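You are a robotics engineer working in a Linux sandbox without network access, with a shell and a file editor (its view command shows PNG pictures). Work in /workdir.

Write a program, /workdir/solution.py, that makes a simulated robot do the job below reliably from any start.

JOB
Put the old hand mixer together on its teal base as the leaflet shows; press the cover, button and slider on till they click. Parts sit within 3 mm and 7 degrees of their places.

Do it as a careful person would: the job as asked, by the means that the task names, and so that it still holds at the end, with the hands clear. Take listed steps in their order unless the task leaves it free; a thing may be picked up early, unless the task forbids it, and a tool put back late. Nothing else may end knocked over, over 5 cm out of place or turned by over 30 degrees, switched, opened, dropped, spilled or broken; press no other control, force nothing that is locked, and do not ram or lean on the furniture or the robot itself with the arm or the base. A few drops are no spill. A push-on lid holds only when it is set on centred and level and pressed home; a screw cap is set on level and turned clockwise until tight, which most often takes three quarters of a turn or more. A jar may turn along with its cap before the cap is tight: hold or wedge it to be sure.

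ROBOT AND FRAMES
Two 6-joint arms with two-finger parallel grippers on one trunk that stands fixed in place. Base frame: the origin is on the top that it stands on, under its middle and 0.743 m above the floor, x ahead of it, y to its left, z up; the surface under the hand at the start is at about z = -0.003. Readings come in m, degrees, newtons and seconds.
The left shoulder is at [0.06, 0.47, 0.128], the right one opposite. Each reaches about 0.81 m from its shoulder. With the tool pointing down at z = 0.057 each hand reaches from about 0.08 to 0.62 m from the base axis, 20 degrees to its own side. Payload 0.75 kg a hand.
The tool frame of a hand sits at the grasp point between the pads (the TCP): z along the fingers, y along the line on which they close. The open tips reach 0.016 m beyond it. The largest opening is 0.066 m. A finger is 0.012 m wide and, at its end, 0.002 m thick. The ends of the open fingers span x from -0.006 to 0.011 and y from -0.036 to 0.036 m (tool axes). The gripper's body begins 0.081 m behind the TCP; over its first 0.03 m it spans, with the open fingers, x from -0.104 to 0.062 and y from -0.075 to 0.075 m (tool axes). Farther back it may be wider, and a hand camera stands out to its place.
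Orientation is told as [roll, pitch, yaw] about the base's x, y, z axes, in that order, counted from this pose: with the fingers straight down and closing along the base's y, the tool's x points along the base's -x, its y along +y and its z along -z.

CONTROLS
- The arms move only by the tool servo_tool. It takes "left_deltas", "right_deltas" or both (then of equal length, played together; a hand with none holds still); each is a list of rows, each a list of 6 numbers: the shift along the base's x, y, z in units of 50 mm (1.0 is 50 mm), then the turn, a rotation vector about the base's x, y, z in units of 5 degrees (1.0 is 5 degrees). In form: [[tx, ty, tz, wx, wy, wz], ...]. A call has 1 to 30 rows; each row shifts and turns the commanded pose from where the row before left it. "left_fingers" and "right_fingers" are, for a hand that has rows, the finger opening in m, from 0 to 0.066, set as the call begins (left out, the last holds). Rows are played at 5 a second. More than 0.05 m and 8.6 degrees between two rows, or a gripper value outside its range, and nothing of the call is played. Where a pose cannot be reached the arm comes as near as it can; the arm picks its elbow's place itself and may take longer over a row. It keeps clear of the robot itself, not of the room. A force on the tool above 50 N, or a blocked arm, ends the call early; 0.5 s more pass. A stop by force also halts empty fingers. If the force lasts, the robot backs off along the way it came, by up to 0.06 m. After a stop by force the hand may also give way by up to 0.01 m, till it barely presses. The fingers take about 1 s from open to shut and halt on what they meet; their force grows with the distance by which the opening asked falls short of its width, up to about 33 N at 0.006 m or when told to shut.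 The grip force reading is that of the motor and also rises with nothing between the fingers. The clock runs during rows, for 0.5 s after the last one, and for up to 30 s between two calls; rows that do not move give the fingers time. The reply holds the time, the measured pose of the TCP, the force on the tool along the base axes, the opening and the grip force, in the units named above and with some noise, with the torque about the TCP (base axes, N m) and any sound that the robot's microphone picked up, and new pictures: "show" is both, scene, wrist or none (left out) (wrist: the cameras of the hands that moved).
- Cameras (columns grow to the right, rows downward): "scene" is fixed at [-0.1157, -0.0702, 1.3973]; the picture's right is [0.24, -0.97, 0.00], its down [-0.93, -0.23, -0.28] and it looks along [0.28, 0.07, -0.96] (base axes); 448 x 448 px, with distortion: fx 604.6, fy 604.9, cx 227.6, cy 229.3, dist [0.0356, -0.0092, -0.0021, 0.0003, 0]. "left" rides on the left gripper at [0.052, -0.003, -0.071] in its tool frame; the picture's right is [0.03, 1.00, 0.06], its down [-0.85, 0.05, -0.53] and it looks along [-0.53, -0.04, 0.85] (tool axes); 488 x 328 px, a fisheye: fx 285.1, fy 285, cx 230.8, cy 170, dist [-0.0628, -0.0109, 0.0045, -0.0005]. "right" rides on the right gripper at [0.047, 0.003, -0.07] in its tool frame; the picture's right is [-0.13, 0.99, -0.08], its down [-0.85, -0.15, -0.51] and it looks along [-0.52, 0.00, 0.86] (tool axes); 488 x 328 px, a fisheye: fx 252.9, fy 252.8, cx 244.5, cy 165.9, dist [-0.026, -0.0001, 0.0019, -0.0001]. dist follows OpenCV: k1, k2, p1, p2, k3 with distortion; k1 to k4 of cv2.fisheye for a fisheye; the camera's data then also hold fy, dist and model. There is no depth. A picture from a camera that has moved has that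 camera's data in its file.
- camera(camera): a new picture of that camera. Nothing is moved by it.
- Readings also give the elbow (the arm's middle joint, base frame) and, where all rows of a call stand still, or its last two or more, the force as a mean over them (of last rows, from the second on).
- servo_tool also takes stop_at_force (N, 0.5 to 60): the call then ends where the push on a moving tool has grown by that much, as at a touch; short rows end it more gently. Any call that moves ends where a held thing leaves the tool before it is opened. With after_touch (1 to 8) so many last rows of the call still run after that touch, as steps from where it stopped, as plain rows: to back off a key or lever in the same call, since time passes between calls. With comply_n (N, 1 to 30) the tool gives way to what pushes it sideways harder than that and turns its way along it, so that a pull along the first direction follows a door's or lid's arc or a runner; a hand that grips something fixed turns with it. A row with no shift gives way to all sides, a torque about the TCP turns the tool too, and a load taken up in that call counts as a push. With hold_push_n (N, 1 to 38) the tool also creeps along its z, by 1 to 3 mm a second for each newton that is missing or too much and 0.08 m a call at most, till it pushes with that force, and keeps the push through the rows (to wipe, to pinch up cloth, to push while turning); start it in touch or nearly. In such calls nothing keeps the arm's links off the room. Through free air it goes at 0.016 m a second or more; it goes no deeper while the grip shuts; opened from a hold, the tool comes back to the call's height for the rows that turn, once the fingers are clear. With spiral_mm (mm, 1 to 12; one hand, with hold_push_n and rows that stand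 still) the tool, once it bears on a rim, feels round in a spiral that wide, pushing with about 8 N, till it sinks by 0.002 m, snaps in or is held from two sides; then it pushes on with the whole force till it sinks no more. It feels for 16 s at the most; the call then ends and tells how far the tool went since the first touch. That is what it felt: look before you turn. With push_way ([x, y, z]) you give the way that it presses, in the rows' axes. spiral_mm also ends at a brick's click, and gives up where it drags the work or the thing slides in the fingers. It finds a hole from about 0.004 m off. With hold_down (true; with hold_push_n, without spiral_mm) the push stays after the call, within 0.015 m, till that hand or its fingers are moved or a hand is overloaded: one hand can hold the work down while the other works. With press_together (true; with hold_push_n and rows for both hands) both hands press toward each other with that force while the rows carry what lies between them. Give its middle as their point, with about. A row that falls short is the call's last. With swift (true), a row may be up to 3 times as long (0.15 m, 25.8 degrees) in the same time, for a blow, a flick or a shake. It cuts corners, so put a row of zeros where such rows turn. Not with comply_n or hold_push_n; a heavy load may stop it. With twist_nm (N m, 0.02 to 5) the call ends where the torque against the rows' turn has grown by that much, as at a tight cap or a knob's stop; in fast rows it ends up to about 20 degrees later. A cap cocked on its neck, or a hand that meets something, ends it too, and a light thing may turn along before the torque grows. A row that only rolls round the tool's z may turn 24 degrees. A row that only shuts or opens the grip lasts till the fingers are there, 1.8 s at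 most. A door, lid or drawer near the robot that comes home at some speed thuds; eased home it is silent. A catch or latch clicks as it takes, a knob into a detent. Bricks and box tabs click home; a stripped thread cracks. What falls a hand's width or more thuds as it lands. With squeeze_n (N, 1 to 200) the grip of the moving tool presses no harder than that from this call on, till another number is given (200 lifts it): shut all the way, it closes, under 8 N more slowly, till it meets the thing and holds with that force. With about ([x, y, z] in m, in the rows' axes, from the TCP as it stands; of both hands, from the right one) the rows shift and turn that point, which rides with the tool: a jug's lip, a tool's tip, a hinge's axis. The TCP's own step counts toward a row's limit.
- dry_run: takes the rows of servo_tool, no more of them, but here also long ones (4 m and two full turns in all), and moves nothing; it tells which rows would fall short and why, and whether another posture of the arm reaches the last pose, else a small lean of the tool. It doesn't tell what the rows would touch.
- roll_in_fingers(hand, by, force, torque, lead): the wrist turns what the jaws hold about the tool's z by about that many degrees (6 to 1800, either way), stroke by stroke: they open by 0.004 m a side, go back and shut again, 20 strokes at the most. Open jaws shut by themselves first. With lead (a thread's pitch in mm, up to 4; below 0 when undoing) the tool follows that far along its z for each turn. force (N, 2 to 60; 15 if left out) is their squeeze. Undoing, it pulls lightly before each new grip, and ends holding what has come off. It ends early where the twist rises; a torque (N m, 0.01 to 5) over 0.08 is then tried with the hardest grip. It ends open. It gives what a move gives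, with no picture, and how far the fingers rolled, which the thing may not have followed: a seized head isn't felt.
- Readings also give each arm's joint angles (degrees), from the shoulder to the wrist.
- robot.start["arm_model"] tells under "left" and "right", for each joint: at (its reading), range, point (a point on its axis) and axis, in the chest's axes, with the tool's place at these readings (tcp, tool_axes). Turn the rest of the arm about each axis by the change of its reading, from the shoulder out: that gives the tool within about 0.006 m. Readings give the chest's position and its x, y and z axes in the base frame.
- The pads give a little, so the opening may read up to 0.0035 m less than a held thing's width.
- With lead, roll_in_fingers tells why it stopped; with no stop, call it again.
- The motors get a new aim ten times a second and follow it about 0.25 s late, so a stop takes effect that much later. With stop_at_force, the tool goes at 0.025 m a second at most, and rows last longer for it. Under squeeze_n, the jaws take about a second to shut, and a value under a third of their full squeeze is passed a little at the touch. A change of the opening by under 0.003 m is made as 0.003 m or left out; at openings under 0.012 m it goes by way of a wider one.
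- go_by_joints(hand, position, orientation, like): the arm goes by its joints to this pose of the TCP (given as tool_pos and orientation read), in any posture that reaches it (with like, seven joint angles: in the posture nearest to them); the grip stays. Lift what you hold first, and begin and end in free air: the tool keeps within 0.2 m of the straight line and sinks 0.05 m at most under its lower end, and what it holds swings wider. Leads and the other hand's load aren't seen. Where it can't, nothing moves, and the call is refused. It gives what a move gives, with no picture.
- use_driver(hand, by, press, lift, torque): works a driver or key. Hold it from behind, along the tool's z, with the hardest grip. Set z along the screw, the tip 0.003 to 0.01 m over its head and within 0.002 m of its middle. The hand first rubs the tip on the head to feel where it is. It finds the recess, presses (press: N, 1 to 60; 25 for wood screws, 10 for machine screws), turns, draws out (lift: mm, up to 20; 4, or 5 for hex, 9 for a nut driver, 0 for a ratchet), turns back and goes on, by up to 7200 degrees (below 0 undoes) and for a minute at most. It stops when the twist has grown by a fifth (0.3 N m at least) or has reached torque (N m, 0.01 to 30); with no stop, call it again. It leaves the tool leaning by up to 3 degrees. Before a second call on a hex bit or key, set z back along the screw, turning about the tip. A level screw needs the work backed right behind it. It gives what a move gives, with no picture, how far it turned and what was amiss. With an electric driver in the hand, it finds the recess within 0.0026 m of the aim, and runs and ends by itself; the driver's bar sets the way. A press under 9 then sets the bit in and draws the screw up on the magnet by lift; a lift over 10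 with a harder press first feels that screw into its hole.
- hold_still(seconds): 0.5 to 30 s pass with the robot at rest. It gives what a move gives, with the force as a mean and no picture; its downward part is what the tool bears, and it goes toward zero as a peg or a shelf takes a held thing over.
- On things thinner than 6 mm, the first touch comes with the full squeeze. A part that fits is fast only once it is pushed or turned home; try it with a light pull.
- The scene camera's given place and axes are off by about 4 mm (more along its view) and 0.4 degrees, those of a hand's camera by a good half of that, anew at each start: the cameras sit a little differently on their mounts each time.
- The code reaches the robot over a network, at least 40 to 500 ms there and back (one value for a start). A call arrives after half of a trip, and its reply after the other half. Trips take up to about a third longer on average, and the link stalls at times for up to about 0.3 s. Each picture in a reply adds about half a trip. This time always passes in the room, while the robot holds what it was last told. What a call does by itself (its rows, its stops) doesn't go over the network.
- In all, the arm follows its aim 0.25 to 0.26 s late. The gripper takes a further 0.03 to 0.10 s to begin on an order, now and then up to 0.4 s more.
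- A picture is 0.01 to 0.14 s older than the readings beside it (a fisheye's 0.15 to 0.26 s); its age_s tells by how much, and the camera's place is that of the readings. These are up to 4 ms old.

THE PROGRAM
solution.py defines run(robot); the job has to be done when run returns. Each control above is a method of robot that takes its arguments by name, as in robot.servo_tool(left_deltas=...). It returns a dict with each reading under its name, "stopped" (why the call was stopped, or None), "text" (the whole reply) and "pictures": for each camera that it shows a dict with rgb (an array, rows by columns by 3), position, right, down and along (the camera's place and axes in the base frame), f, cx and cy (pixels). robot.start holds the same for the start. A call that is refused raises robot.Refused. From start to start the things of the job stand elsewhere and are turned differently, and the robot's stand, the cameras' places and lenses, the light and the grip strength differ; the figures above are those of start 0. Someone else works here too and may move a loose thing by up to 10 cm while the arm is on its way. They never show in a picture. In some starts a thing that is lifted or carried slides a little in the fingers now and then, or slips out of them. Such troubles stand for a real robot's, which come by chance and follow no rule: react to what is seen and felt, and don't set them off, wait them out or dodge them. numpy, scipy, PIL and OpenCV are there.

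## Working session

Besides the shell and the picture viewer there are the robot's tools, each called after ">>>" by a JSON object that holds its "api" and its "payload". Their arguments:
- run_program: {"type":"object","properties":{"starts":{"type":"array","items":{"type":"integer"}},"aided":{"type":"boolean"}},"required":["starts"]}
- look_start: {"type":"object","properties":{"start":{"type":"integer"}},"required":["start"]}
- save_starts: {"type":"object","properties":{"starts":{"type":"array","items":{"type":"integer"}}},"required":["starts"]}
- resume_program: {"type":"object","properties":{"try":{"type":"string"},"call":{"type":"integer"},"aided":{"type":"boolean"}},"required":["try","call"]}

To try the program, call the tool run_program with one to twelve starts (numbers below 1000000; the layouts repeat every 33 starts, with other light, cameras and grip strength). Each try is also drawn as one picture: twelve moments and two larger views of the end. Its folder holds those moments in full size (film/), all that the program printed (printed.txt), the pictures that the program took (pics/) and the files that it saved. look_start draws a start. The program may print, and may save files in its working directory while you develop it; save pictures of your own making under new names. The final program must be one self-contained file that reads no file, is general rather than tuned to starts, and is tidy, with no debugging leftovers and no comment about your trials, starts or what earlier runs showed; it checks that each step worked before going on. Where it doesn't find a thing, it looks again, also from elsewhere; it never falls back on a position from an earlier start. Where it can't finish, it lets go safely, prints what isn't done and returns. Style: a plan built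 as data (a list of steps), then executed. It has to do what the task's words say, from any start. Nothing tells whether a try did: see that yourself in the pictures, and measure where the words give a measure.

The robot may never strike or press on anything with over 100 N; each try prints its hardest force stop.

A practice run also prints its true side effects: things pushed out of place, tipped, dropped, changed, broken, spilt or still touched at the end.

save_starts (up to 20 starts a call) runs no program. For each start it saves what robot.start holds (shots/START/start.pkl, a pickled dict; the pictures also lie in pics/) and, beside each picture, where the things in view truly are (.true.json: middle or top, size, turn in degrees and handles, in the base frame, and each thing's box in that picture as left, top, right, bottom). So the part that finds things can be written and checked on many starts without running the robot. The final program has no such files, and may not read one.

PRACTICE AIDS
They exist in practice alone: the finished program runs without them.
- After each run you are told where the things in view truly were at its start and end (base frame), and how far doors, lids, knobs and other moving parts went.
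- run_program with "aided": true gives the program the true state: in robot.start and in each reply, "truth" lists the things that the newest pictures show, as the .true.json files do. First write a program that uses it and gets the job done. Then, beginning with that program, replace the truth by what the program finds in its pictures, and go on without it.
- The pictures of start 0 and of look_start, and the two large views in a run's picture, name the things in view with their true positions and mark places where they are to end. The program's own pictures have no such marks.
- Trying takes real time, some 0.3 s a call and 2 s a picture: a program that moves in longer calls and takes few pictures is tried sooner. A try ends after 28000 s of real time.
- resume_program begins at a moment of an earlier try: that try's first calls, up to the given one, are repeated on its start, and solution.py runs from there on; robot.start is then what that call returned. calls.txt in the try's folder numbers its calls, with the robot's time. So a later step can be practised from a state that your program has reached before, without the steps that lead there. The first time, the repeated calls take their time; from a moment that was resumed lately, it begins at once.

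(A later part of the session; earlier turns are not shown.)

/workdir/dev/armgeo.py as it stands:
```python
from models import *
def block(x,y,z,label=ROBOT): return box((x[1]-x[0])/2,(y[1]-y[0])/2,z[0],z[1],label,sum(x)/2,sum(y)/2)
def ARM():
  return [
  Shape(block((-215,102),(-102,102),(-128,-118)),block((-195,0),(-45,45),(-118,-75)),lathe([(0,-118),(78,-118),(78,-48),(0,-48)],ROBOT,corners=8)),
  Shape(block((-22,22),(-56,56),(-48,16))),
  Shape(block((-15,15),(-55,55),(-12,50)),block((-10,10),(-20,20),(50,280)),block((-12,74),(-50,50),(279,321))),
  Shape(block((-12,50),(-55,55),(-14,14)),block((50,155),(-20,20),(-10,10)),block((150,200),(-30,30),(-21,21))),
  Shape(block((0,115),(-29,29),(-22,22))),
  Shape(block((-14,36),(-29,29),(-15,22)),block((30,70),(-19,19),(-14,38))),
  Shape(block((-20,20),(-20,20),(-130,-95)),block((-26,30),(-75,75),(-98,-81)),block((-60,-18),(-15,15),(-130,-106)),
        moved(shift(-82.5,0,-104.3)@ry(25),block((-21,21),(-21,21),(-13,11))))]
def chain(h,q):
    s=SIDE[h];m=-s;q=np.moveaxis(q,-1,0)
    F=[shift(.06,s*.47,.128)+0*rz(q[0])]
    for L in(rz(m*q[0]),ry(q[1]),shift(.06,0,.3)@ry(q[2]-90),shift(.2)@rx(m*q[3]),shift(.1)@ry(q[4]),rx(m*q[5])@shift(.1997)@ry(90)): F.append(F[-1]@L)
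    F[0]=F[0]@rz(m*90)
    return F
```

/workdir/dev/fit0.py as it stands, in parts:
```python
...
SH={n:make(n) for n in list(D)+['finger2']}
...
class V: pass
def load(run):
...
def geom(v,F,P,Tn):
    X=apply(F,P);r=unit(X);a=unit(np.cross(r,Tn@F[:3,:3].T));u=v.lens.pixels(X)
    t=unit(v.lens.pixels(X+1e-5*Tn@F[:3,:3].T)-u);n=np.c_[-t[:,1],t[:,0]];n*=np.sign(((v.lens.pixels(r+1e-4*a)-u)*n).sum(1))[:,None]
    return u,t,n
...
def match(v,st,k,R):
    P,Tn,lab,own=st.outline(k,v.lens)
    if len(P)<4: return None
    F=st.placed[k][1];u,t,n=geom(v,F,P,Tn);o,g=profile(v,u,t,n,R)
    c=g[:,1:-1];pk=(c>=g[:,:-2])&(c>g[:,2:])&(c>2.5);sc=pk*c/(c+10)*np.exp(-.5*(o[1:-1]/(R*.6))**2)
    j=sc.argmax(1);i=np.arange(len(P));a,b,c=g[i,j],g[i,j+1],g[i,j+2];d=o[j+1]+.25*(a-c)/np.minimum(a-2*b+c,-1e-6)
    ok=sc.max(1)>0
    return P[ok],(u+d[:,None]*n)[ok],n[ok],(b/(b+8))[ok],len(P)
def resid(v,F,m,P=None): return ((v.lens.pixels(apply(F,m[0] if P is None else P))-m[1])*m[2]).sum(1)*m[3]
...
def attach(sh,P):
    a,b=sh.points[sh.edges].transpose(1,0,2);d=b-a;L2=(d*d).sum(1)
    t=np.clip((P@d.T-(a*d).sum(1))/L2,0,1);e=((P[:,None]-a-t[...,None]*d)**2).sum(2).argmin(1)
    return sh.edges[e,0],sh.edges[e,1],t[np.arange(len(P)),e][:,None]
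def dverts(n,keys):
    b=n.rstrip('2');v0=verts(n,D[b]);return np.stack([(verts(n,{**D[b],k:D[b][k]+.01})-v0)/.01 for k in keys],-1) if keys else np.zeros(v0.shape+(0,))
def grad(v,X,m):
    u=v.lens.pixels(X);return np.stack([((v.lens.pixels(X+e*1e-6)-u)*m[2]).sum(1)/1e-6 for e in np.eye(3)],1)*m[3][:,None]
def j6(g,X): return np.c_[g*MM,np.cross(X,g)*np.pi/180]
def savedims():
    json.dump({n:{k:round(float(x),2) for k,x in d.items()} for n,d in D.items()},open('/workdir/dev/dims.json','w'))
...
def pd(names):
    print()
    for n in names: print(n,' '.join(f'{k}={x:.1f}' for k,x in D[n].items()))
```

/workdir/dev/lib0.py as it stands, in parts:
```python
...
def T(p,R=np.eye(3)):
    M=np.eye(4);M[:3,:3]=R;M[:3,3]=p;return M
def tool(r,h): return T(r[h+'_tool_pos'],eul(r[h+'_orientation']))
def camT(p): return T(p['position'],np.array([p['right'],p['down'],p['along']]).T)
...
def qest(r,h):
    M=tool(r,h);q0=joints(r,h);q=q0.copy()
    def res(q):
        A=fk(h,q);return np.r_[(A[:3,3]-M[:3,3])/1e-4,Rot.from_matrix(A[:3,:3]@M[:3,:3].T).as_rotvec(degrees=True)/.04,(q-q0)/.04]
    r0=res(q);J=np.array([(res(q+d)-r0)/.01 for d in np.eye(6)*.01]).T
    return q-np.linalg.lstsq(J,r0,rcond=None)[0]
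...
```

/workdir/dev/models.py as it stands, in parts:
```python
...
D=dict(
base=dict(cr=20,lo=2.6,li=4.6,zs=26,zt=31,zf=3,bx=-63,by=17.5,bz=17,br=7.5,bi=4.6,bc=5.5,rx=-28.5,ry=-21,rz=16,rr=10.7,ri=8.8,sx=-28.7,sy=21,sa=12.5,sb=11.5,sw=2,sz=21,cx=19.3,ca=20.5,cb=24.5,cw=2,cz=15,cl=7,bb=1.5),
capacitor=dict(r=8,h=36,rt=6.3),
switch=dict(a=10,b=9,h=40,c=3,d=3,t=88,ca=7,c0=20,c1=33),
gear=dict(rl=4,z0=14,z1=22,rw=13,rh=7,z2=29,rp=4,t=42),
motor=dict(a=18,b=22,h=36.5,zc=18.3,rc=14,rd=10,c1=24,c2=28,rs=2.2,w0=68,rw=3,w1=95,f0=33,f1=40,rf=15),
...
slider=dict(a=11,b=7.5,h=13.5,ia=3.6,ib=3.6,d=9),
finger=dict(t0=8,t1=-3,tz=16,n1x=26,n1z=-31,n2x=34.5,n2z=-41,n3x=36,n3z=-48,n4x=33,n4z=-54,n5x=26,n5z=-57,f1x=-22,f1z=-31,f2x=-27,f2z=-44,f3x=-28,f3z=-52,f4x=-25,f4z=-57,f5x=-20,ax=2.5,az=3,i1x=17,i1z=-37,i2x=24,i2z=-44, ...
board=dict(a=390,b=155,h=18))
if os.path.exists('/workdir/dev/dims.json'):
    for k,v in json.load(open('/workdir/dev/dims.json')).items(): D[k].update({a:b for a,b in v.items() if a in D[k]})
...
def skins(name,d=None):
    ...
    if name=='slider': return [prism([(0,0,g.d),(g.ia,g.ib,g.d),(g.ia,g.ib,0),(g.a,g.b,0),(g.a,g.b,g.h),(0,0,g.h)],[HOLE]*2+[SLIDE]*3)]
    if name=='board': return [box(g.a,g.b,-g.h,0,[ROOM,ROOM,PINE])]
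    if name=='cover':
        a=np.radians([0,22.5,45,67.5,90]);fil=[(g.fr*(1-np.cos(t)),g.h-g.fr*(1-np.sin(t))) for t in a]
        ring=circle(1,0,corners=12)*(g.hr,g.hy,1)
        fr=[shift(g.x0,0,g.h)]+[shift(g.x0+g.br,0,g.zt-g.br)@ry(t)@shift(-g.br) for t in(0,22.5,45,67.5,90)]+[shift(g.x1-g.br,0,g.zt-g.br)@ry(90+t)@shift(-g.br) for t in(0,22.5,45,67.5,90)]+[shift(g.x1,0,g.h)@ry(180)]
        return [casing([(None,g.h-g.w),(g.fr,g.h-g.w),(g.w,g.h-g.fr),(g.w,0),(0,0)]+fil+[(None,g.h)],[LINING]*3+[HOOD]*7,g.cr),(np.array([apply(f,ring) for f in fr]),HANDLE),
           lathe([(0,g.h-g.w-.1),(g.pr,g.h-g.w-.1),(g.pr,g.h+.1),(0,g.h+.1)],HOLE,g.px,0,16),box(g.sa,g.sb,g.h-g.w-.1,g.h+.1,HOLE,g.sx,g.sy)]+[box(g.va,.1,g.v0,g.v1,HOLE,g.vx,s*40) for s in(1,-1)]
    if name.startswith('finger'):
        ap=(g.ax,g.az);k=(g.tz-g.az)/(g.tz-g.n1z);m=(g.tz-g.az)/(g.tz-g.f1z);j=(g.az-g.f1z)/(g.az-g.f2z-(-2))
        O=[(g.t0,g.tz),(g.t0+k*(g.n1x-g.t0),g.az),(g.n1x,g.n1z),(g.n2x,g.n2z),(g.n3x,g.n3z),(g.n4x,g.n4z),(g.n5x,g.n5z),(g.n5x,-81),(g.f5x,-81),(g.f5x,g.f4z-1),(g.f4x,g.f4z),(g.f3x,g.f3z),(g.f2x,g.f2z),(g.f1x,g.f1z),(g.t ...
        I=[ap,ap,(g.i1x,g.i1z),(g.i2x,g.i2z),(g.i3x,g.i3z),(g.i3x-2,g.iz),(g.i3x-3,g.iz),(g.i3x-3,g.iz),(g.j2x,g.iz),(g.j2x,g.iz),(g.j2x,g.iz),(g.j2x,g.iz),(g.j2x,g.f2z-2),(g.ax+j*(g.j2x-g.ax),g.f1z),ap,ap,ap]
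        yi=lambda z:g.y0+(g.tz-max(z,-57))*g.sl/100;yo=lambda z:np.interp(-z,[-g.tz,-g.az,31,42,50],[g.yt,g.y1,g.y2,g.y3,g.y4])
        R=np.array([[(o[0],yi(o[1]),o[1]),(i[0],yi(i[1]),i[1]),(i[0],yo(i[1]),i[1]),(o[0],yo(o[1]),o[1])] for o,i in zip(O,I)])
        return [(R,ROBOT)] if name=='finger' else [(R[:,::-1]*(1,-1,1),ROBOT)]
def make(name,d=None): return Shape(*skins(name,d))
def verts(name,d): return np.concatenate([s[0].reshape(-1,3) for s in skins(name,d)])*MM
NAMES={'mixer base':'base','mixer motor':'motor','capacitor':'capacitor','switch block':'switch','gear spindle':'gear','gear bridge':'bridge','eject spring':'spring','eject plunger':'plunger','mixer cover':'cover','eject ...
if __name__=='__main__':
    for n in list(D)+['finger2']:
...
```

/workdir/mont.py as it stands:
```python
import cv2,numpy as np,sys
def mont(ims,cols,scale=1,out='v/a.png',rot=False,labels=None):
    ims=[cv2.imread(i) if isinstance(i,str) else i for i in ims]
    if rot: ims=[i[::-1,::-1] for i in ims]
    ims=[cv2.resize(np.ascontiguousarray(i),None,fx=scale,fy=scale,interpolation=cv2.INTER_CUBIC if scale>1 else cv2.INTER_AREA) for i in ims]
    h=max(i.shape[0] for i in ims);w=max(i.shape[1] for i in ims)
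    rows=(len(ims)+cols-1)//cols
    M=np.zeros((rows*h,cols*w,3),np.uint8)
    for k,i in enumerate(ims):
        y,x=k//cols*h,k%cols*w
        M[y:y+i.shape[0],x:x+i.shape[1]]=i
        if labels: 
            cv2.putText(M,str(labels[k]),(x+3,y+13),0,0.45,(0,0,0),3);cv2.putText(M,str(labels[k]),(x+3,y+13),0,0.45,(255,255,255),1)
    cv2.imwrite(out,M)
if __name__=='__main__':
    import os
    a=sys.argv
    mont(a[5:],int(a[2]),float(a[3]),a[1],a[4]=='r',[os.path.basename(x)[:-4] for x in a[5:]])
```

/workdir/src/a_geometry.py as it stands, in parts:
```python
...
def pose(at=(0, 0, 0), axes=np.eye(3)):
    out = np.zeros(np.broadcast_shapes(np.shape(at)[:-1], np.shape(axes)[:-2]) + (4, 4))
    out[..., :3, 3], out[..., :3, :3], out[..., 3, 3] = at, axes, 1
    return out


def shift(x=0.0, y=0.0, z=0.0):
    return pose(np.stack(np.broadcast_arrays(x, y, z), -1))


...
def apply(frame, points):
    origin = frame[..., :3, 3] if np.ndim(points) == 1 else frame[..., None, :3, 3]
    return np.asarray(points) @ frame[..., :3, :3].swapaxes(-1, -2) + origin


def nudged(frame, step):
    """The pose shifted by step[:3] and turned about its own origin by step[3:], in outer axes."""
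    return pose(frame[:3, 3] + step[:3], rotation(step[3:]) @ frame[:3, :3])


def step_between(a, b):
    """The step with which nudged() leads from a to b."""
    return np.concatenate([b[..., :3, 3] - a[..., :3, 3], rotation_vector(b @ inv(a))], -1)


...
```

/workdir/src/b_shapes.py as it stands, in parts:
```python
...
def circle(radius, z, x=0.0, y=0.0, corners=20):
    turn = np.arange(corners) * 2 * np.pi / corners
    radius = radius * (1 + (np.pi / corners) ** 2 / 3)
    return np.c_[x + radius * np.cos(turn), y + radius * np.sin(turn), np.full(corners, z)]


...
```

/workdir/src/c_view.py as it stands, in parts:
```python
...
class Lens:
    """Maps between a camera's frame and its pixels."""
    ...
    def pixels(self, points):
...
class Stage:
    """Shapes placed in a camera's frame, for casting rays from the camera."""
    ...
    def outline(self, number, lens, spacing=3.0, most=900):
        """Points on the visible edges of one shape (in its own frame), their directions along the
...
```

View /workdir/v/a.png

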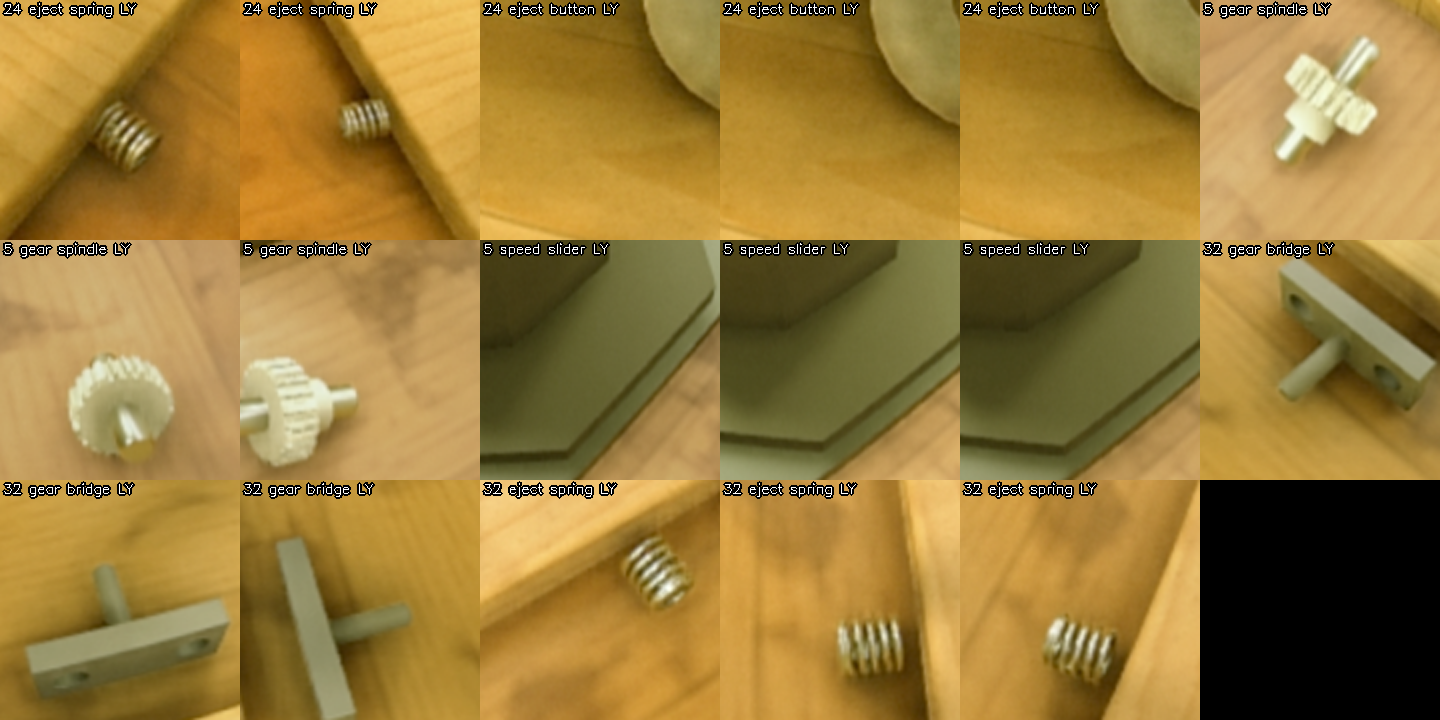

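View /workdir/v/b.png

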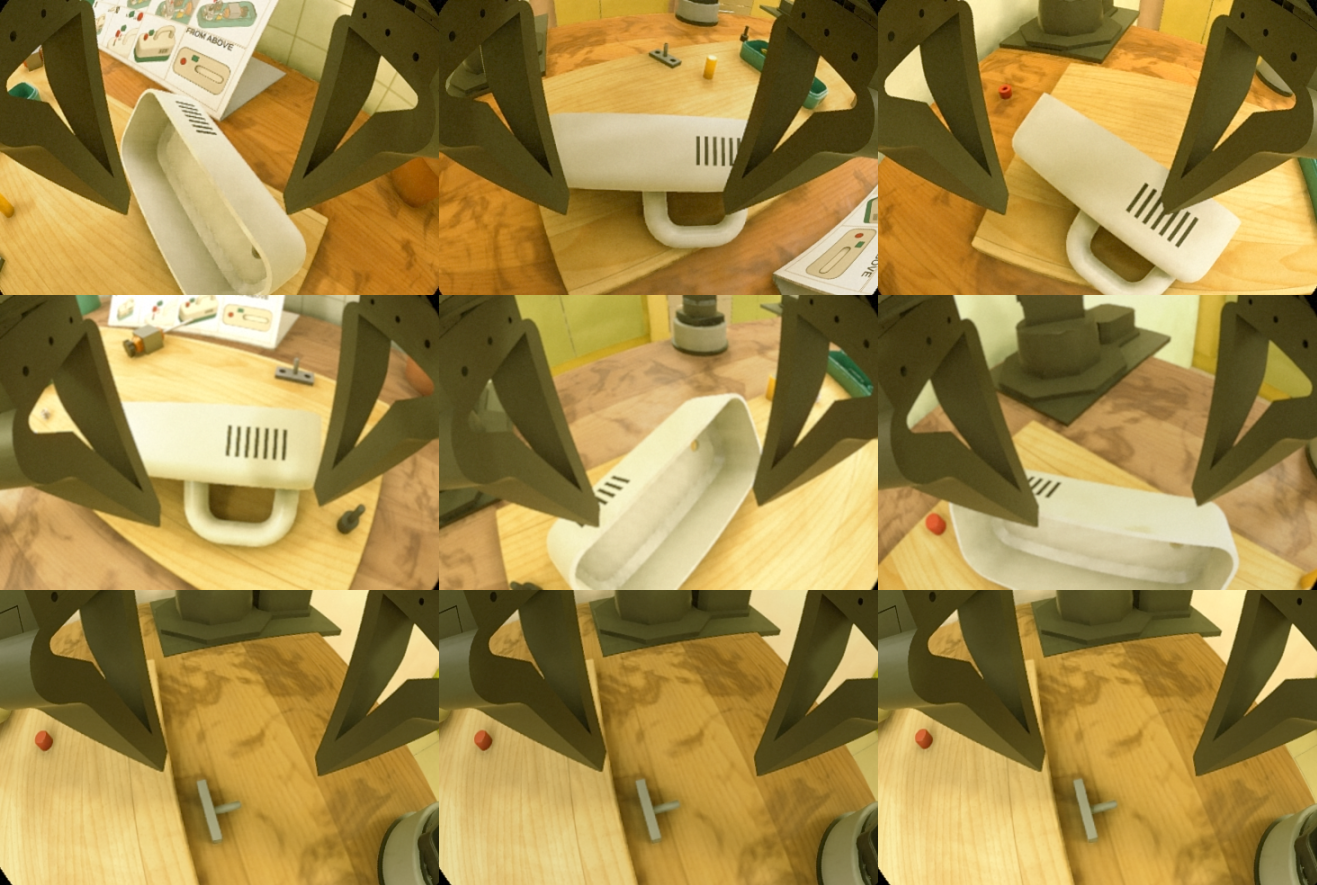

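```bash
cd /workdir/dev && python3 - <<'E'
import pickle
L=pickle.load(open('/workdir/runs/011_start5/log.pkl','rb'))
for tag,k,r,c in L:
    if tag and 'slider' in tag: print(r['text'][:900]);break
E
sed -i 's/block((-60,-18),(-15,15),(-130,-106))/block((-62,-14),(-15,15),(-134,-112))/; s/shift(-82.5,0,-104.3)@ry(25)/shift(-84,0,-117)@ry(25)/; s/block((-20,20),(-20,20),(-130,-95)),block((-26,30),(-75,75),(-98,-81))/block((-34,14),(-16,16),(-130,-98)),block((-24,28),(-75,75),(-101,-81))/' armgeo.py
cat > dimfit.py <<'E'
from fit0 import *
from armgeo import ARM,chain
A=ARM();SH['hand']=A[-1]
def mkview(p):
    v=V();v.rgb=p['rgb'];v.lens=Lens(p);v.im=cv2.GaussianBlur(np.sqrt(v.rgb.astype(np.float32)+8)*16,(0,0),.6);v.groups=[];return v
def ortho(C):
    u,_,w=np.linalg.svd(C[:3,:3]);return pose(C[:3,3],u@w)
class Gp:
    def __init__(s,items,F,sig=(20,)*3+(10,)*3,w=1): s.items,s.F,s.F0,s.sig,s.w=items,F,F,np.array(sig,float),w
def fing(op): return [('finger',shift(y=op/2)),('finger2',shift(y=-op/2))]
def gstage(v): return Stage([(SH[n],g.F@L) for g in v.groups for n,L in g.items])
def dimfit(Vs,names,Rs,fixed={},sd=1.5):
    D0={n:dict(D[n]) for n in D}
    keys={n:[k for k in D[n] if n in names and k not in fixed.get(n,())] for n in D};idx={};N=0
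    for n in D: idx[n]=np.arange(N,N+len(keys[n]));N+=len(keys[n])
    for R in Rs:
        dV={n:dverts(n,keys[n.rstrip('2')]) for n in list(D)+['finger2']};H=np.eye(N)/sd**2;b=np.array([D[n][k]-D0[n][k] for n in D for k in keys[n]])/sd**2;back=[]
        for v in Vs:
            st=gstage(v);k=-1
            for g in v.groups:
                Js=[np.c_[np.diag(1/g.sig),np.zeros((6,N))]];rs=[step_between(g.F0,g.F)/U/g.sig];good=tot=0
                for n,L in g.items:
                    k+=1
                    if n not in dV or not g.w: continue
                    m=match(v,st,k,R)
                    if not m: continue
                    F=st.placed[k][1];X=apply(F,m[0]);r=resid(v,F,m);gr=grad(v,X,m);J=np.zeros((len(r),6+N));J[:,:6]=j6(gr,X-g.F[:3,3])
                    if len(idx[n.rstrip('2')]):
                        a,c,t=attach(SH[n],m[0]);J[:,6+idx[n.rstrip('2')]]=np.einsum('ni,nik->nk',gr@F[:3,:3],dV[n][a]*(1-t[...,None])+dV[n][c]*t[...,None])
                    w=g.w/np.sqrt(1+(r/(R/4))**2)/.7;Js.append(J*w[:,None]);rs.append(r*w);good+=(abs(r/m[3])<.7).sum();tot+=m[4]
                g.q=good/max(tot,1);g.n=tot
                J=np.vstack(Js);r=np.concatenate(rs);M=J.T@J;gg=J.T@r;Ai=np.linalg.inv(M[:6,:6]);H+=M[6:,6:]-M[6:,:6]@Ai@M[:6,6:];b+=gg[6:]-M[6:,:6]@Ai@gg[:6];back.append((g,Ai,gg[:6],M[:6,6:]))
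        x=-np.linalg.solve(H,b) if N else np.zeros(0)
        for g,Ai,gg,B in back: g.F=nudged(g.F,-Ai@(gg+B@x)*U)
        for n in names:
            for k,d in zip(keys[n],x[idx[n]]): D[n][k]+=d
            SH[n]=make(n)
        SH['finger2']=make('finger2')
        print(R,round(np.mean([g.q for v in Vs for g in v.groups if g.n]),3),end='; ',flush=True)
def gover(v,z=2,box=None,gamma=.7):
    im=cv2.resize(((v.rgb[...,::-1]/255.)**gamma*255).astype(np.uint8),None,fx=z,fy=z,interpolation=cv2.INTER_CUBIC);st=gstage(v)
    for k,(sh,F) in enumerate(st.placed):
        P=st.outline(k,v.lens,spacing=7/z,most=3000)[0]
        for u in v.lens.pixels(apply(F,P)): cv2.circle(im,tuple((((u+.5)*z-.5)*8).round().astype(int).tolist()),6,(255,0,255),-1,cv2.LINE_AA,3)
    if box is not None: im=cv2.getRectSubPix(im,(int(box[2]*z),int(box[2]*z)),(int(box[0]*z),int(box[1]*z)))
    return im
E
cat > t2.py <<'E'
from dimfit import *
CAL=pickle.load(open('cal13.pkl','rb'))
def tchain(h,q,x):
    S0=shift(.06,SIDE[h]*.47,0);B=nudged(S0,x[12:18]*U)@inv(S0);return [B@f for f in chain(h,q+x[:6])]
Vs=[];E=[]
def own(p,r,h,w=.3,sig=(2.2,)*3+(.25,)*3):
    v=mkview(p);v.groups=[Gp(fing(r[h+'_opening']),inv(ortho(lib0.camT(p)))@lib0.tool(r,h),sig,w)];return v
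for s in list(range(37))+[66,67,68]:
    r=pickle.load(open(f'../shots/{s}/start.pkl','rb'))
    for h in HANDS: Vs.append(own(r['pictures'][h],r,h))
dimfit(Vs,[],(16,12,10,8,6,4,3))
Vs=[v for v in Vs if v.groups[0].q>.3];print(len(Vs))
L=pickle.load(open('/workdir/runs/010_start13/log.pkl','rb'))
for i,(tag,k,r,c) in enumerate(L):
    if tag and 'hand' in tag:
        p=r['pictures']['right'];r=L[i-1][2];m=nudged(inv(lib0.tool(r,'right'))@lib0.camT(p),CAL['right'][6:12]*U)
        C=inv(tchain('right',lib0.qest(r,'right'),CAL['right'])[-1]@m);F=tchain('left',lib0.qest(r,'left'),CAL['left'])
        v=mkview(p);v.groups=[Gp(fing(r['left_opening'])+[('hand',np.eye(4))],ortho(C@F[-1]),(3,3,3,1,1,1),2),Gp(fing(.066),inv(m),w=0)];E.append(v)
dimfit(E,[],(6,4,3))
L=pickle.load(open('/workdir/runs/007_start12/log.pkl','rb'));W=[]
for tag,k,r,c in L:
    if tag and 'finger' in tag and '0.066' not in tag: W.append(own(r['pictures']['right'],r,'right',.5,(9,)*3+(1,)*3))
dimfit(W,[],(12,10,8,6,4,3))
D['finger']['tz']=16.2
dimfit(Vs+E+W,['finger'],(6,5,4,4,3,3,2,2),fixed=dict(finger=['tz']),sd=3)
pd(['finger'])
e=np.array([step_between(inv(v.groups[0].F0),inv(v.groups[0].F))/U for v in Vs])
with np.printoptions(precision=2): print(e.mean(0),e.std(0))
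for v in E: print(step_between(v.groups[0].F0,v.groups[0].F)/U,round(v.groups[0].q,2))
savedims()
mont([gover(v,4,(255,110,122)) for v in E[:3]+E[4:]]+[gover(v,1) for v in(Vs[0],Vs[9],W[1])],3,1,'../v/a.png',rot=True)
E
time python3 t2.py
```

```text
t: 42.3
left_tool_pos: [0.1701, 0.4102, 0.0979]
left_orientation: [0.5, 0.4, 136.8]
left_force: [1.8, 3.4, 20.5]
left_torque: [-0.23, 0.61, -0.13]
left_opening: 0.0655
left_grasp_force: 0.1
left_joint angles: [27.5, -43.2, 0.0, 150.6, 0.7, 72.2, 164.0]
left_elbow: [-0.0839, 0.5451, 0.388]
left hand out of reach, approached as far as the arm can: row 1 (row 1: the arm would meet the robot's body; short by 0.022 m and 0.0 degrees)
right_tool_pos: [0.2736, -0.2165, 0.1392]
right_orientation: [1.0, -1.9, -134.4]
right_force: [-0.2, 0.0, -3.1]
right_torque: [0.07, -0.05, -0.07]
right_opening: 0.0659
right_grasp_force: 0.1
right_joint angles: [50.4, -1.3, 0.0, 108.9, -0.9, 74.4, -175.0]
right_elbow: [0.094, -0.4301, 0.4291]
left joints allow a turn about the tool's z of: [0.0, -10.0]
chest position: [-0.0001, 0.0001, 0.128]
chest axes: [[1.0, 0.0, 0.0], [0.0, 1.0, 0.0], [0.0, 0.0, 1.0]]
16 0.104; 12 0.179; 10 0.306; 8 0.428; 6 0.523; 4 0.584; 3 0.622; 71
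6 0.267; 4 0.404; 3 0.484; 12 0.126; 10 0.219; 8 0.229; 6 0.261; 4 0.297; 3 0.347; 6 0.608; 5 0.483; 4 0.617; 4 0.639; 3 0.662; 3 0.673; 2 0.688; 2 0.694; 
finger t0=10.0 t1=-0.0 tz=16.2 n1x=19.2 n1z=-32.4 n2x=26.7 n2z=-38.7 n3x=29.4 n3z=-48.5 n4x=26.0 n4z=-54.8 n5x=20.1 n5z=-57.5 f1x=-20.2 f1z=-36.5 f2x=-23.2 f2z=-44.7 f3x=-25.1 f3z=-50.3 f4x=-23.9 f4z=-55.9 f5x=-17.7 ax=3.4 az=-0.9 i1x=11.3 i1z=-41.8 i2x=20.0 i2z=-51.1 i3x=20.3 i3z=-53.2 iz=-54.0 j2x=-14.2 sl=10.9 y0=-0.5 yt=1.0 y1=8.6 y2=23.7 y3=20.0 y4=25.4
[-0.03  0.15  0.11 -0.05 -0.01  0.  ] [1.93 1.48 2.01 0.1  0.11 0.11]
[-0.7  5.  -1.   0.5  0.2 -0.2] 0.85
[-1.6  4.1  0.1 -3.   1.   0.1] 0.7
[-1.9  3.9  0.8 -1.7  0.7 -0.2] 0.64
[-1.9  4.5 -3.4 -0.4 -0.  -0.8] 0.71
[-1.1  4.1 -4.1 -2.8 -0.5 -0.1] 0.69
[-0.2  3.8 -2.7 -3.7  2.6 -0.4] 0.73
[ 0.7  1.7  4.6 -3.3 -0.4 -0.2] 0.66
real	0m15.140s
user	0m20.444s
sys	0m0.359s
```

View /workdir/v/a.png

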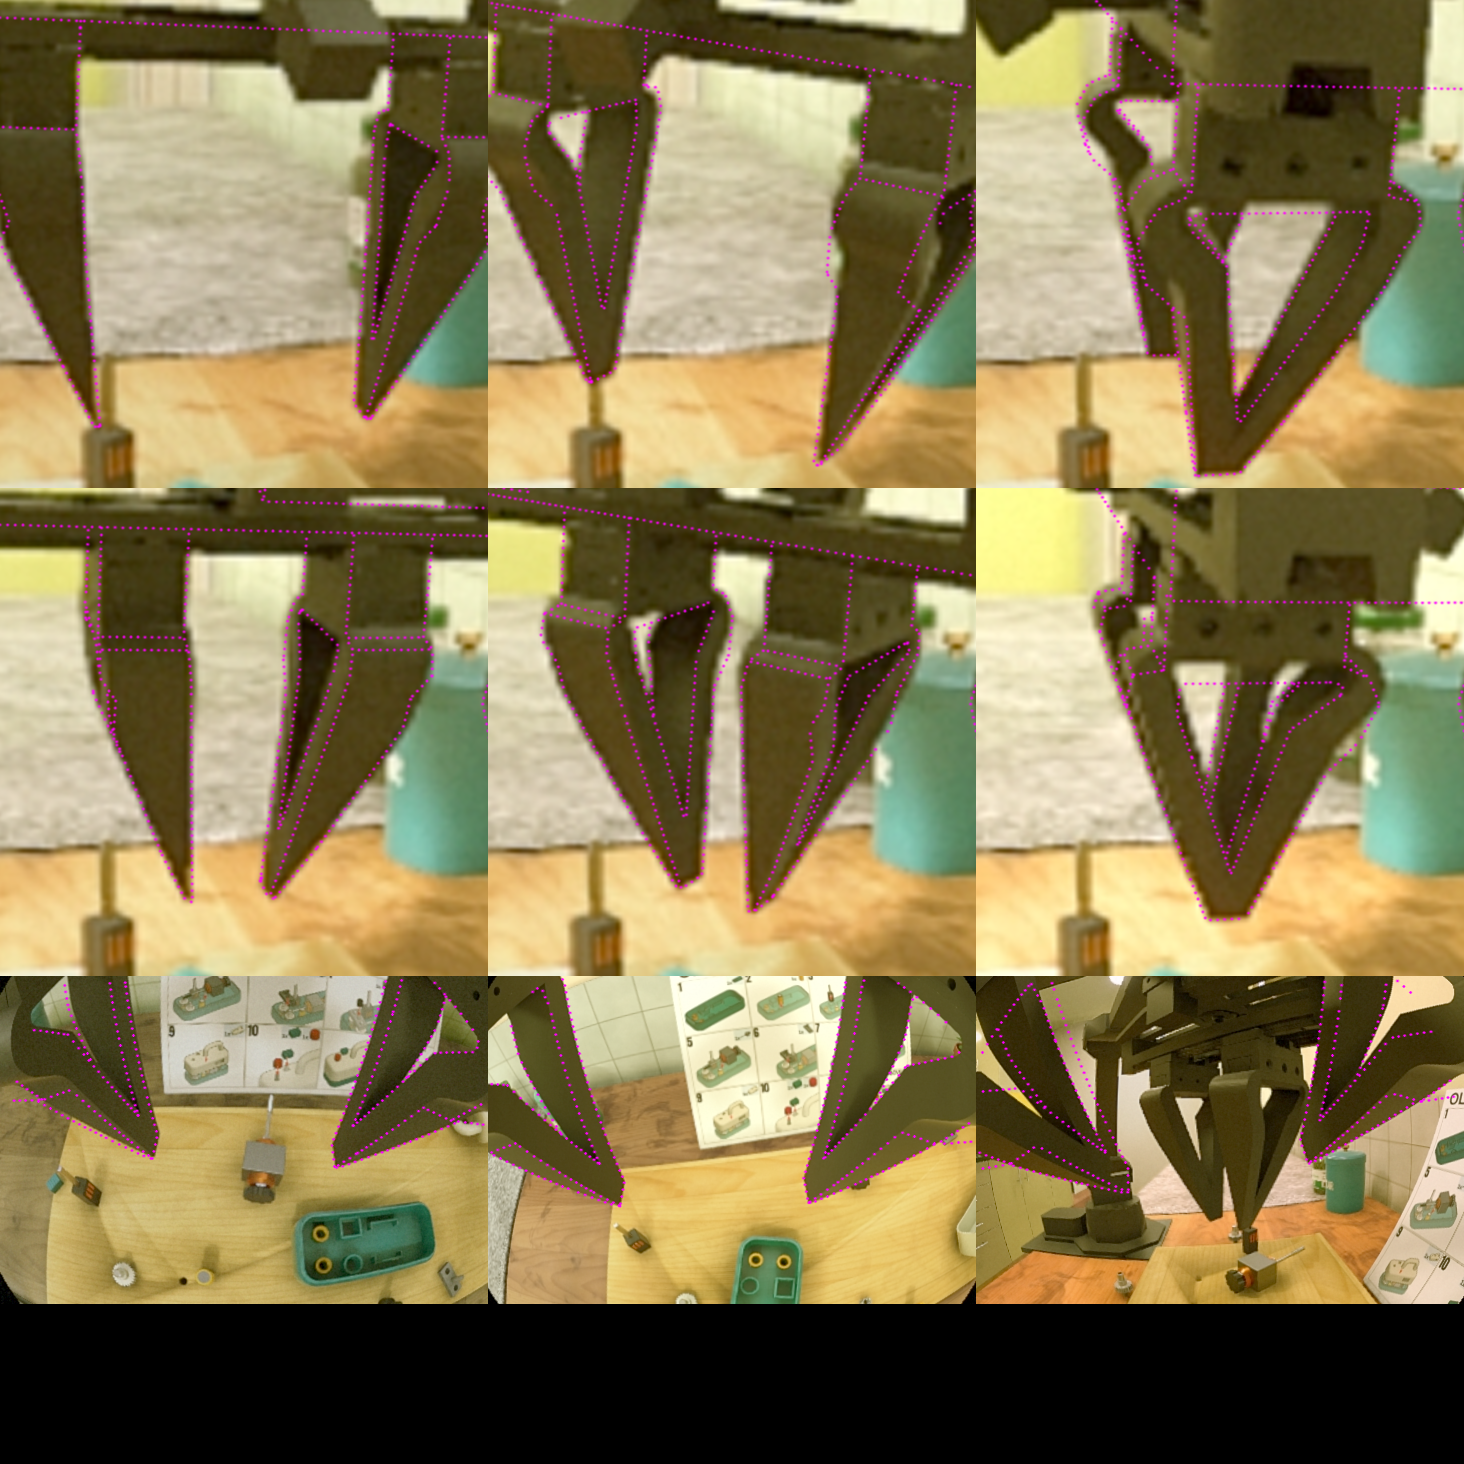

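```bash
cd /workdir/dev && python3 - <<'E'
s=open('models.py').read()
a=s.index("    if name.startswith('finger'):");b=s.index("def make(")
s=s[:a]+'''    if name.startswith('finger'):
        O,I=fpoly(g)
        yi=lambda z:g.y0+(g.tz-max(z,-57))*g.sl/100;yo=lambda z:np.interp(-z,[-g.tz,1,17,33,45,55],[g.yt,g.ya,g.yb,g.yc,g.yd,g.ye])
        R=np.array([[(o[0],yi(o[1]),o[1]),(i[0],yi(i[1]),i[1]),(i[0],yo(i[1]),i[1]),(o[0],yo(o[1]),o[1])] for o,i in zip(O,I)])
        return [(R,ROBOT)] if name=='finger' else [(R[:,::-1]*(1,-1,1),ROBOT)]
def fpoly(g):
    ap=(g.ax,g.az);on=lambda a,b,z:(a[0]+(b[0]-a[0])*(z-a[1])/(b[1]-a[1]),z);t0,t1,n1,f1,i1,j2=(g.t0,g.tz),(g.t1,g.tz),(g.n1x,g.n1z),(g.f2x,g.f2z),(g.i1x,g.i1z),(g.j2x,g.iz)
    O=[t0,on(t0,n1,g.az),on(t0,n1,-17),n1,(g.n2x,g.n2z),(g.n3x,g.n3z),(g.n4x,g.n4z),(g.n5x,g.n5z),(g.n5x,-81),(g.f5x,-81),(g.f5x,g.f4z-1),(g.f4x,g.f4z),f1,on(t1,f1,-33),on(t1,f1,-17),on(t1,f1,g.az),t1,t0]
    I=[ap,ap,on(ap,i1,-17),i1,(g.i2x,g.i2z),(g.i3x,g.i3z),(g.i4x,g.iz),(g.i4x-1,g.iz),(g.i4x-1,g.iz),j2,j2,j2,on(ap,j2,-46),on(ap,j2,-33),on(ap,j2,-17),ap,ap,ap]
    return O,I
'''+s[b:]
s=s.replace("f1x=-22,f1z=-31,","").replace("f3x=-28,f3z=-52,","").replace("y1=6,y2=17.5,y3=20.5,y4=21","ya=9,yb=16.5,yc=22,yd=24.5,ye=25,i4x=19")
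open('models.py','w').write(s)
import json
D=json.load(open('dims.json'));D['finger'].update(f2x=-25.3,f2z=-50,i1x=14,i1z=-35,i2x=22,i2z=-43,i3x=23,i3z=-49,iz=-53,j2x=-17,az=0);json.dump(D,open('dims.json','w'))
E
sed -i "s/^mont.*/mont([gover(v,1.5) for v in(Vs[0],Vs[9],W[1],W[3])],2,1,'..\/v\/a.png',rot=True)/" t2.py; python3 t2.py | head -4
```

```text
16 0.089; 12 0.151; 10 0.225; 8 0.282; 6 0.33; 4 0.38; 3 0.419; 63
6 0.32; 4 0.398; 3 0.502; 12 0.201; 10 0.247; 8 0.267; 6 0.303; 4 0.327; 3 0.356; 6 0.43; 5 0.457; 4 0.488; 4 0.504; 3 0.528; 3 0.538; 2 0.555; 2 0.561; 
finger t0=9.7 t1=-0.3 tz=16.2 n1x=19.3 n1z=-33.6 n2x=26.5 n2z=-39.7 n3x=29.0 n3z=-48.4 n4x=25.8 n4z=-54.9 n5x=20.1 n5z=-57.8 f2x=-24.7 f2z=-46.7 f4x=-27.2 f4z=-55.7 f5x=-18.3 ax=2.5 az=-2.3 i1x=12.4 i1z=-34.2 i2x=22.0 i2z=-43.6 i3x=23.1 i3z=-47.9 iz=-54.2 j2x=-17.6 sl=11.2 y0=-0.3 yt=1.2 ya=8.8 yb=16.4 yc=22.1 yd=24.9 ye=26.1 i4x=18.7
[ 0.    0.03 -0.5  -0.02 -0.    0.01] [1.77 1.28 1.65 0.08 0.09 0.12]
```

View /workdir/v/a.png

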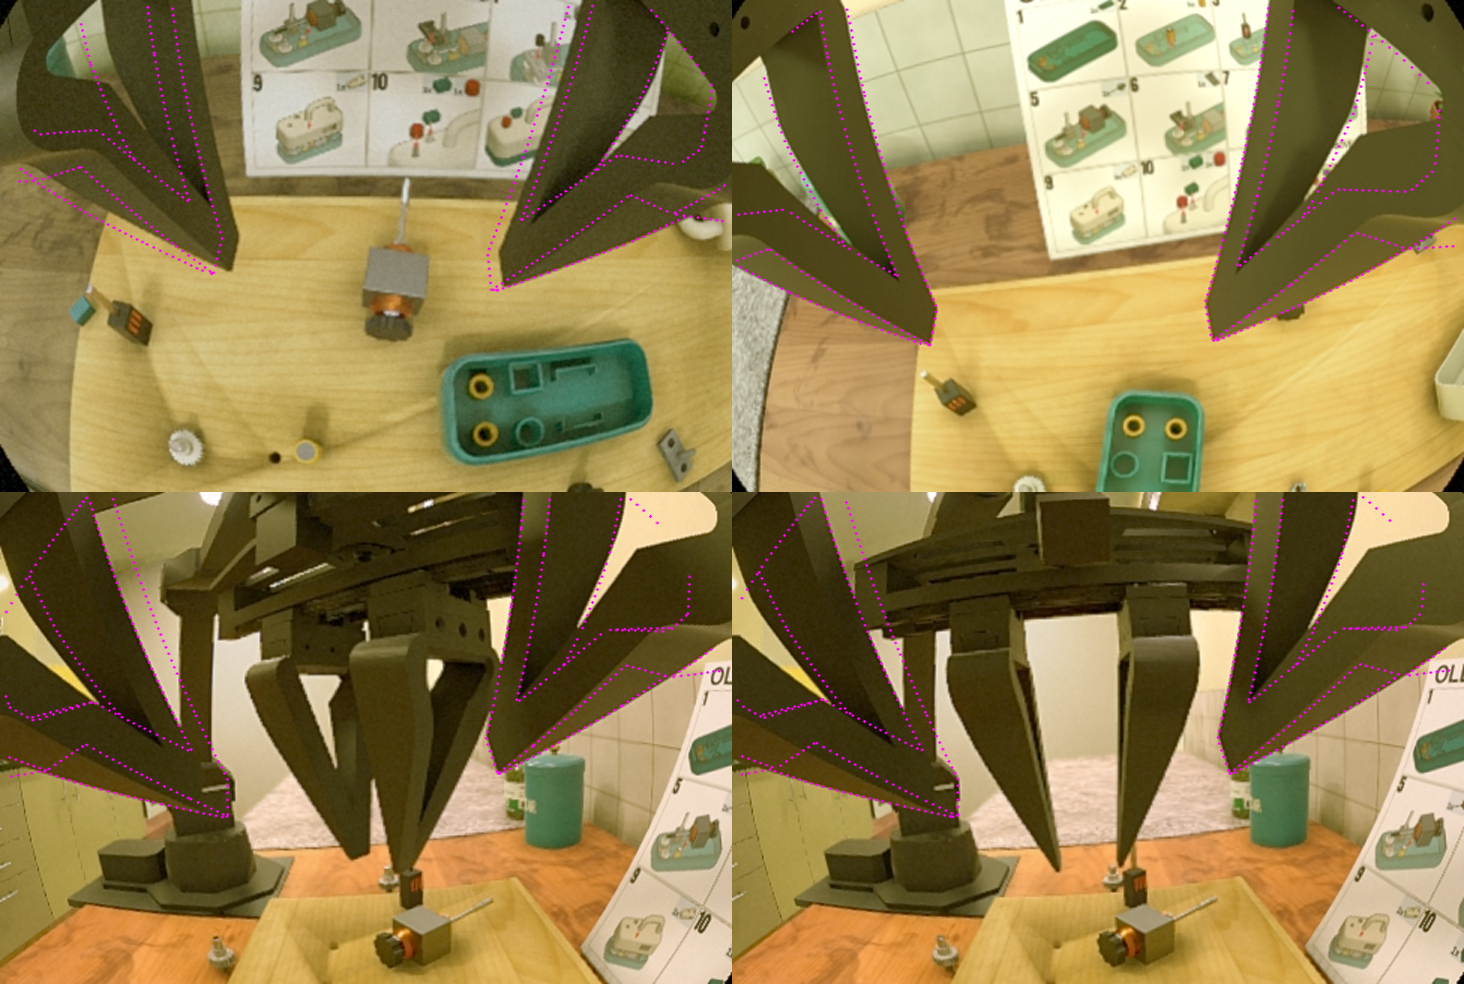

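```bash
cd /workdir/dev && python3 - <<'E'
import json
D=json.load(open('dims.json'));D['finger'].update(t0=10,t1=0,f2x=-25.1,f2z=-50,f4x=-23,f4z=-56,f5x=-17.7,i1x=11.3,i1z=-41.8,i2x=20,i2z=-50.5,i3x=20.3,i3z=-53,iz=-54,j2x=-16,az=-.9,ax=3.4,yb=15.5,yc=20.5,yd=22,ye=23);json.dump(D,open('dims.json','w'))
s=open('t2.py').read()
s=s.replace("sig,w)];return v","""sig,w)];g=v.groups[0]
    st=gstage(v);P=[];T=[]
    for k in(0,1):
        a,b,lab,o=st.outline(k,v.lens);ok=o[:,0]!=o[:,1];P.append(apply(g.items[k][1],a[ok]));T.append(b[ok]*np.where(o[ok,0],1,-1)[:,None])
    P=np.vstack(P);u,t,n=geom(v,g.F,P,np.vstack(T));d=np.array(list(itertools.product(np.arange(-5,5.1,.8),repeat=3)))*MM
    uu=v.lens.pixels(apply(g.F,P)+d[:,None]).astype(np.float32);n=n.astype(np.float32);gr=np.minimum(v.im.mean(2),170)
    sm=lambda m:cv2.remap(gr,m[...,0],m[...,1],1,borderMode=cv2.BORDER_REPLICATE)
    g.F=pose(d[(sm(uu+3*n)-sm(uu-3*n)).mean(1).argmax()])@g.F
    return v""").replace("(16,12,10,8,6,4,3)","(5,4,3)").replace("(12,10,8,6,4,3)","(5,4,3)").replace("(6,5,4,4,3,3,2,2)","(10,10,8,8,6,5,4,4,3,3,2,2)")
open('t2.py','w').write(s)
E
python3 t2.py | head -4
```

```text
5 0.378; 4 0.537; 3 0.582; 80
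6 0.293; 4 0.402; 3 0.538; 5 0.424; 4 0.621; 3 0.681; 10 0.552; 10 0.657; 8 0.649; 8 0.652; 6 0.663; 5 0.68; 4 0.701; 4 0.714; 3 0.731; 3 0.745; 2 0.763; 2 0.772; 
finger t0=9.5 t1=-0.3 tz=16.2 n1x=19.4 n1z=-36.5 n2x=27.2 n2z=-42.1 n3x=28.0 n3z=-51.0 n4x=24.8 n4z=-55.9 n5x=19.4 n5z=-58.1 f2x=-27.4 f2z=-52.5 f4x=-22.4 f4z=-56.8 f5x=-18.8 ax=2.9 az=-1.0 i1x=10.6 i1z=-42.1 i2x=19.4 i2z=-51.5 i3x=19.7 i3z=-53.1 iz=-54.5 j2x=-18.0 sl=11.5 y0=-0.3 yt=1.4 ya=9.1 yb=17.1 yc=21.6 yd=23.7 ye=26.6 i4x=18.5
[ 0.06  0.17 -0.2  -0.05 -0.02 -0.  ] [2.22 1.71 2.44 0.1  0.1  0.09]
```

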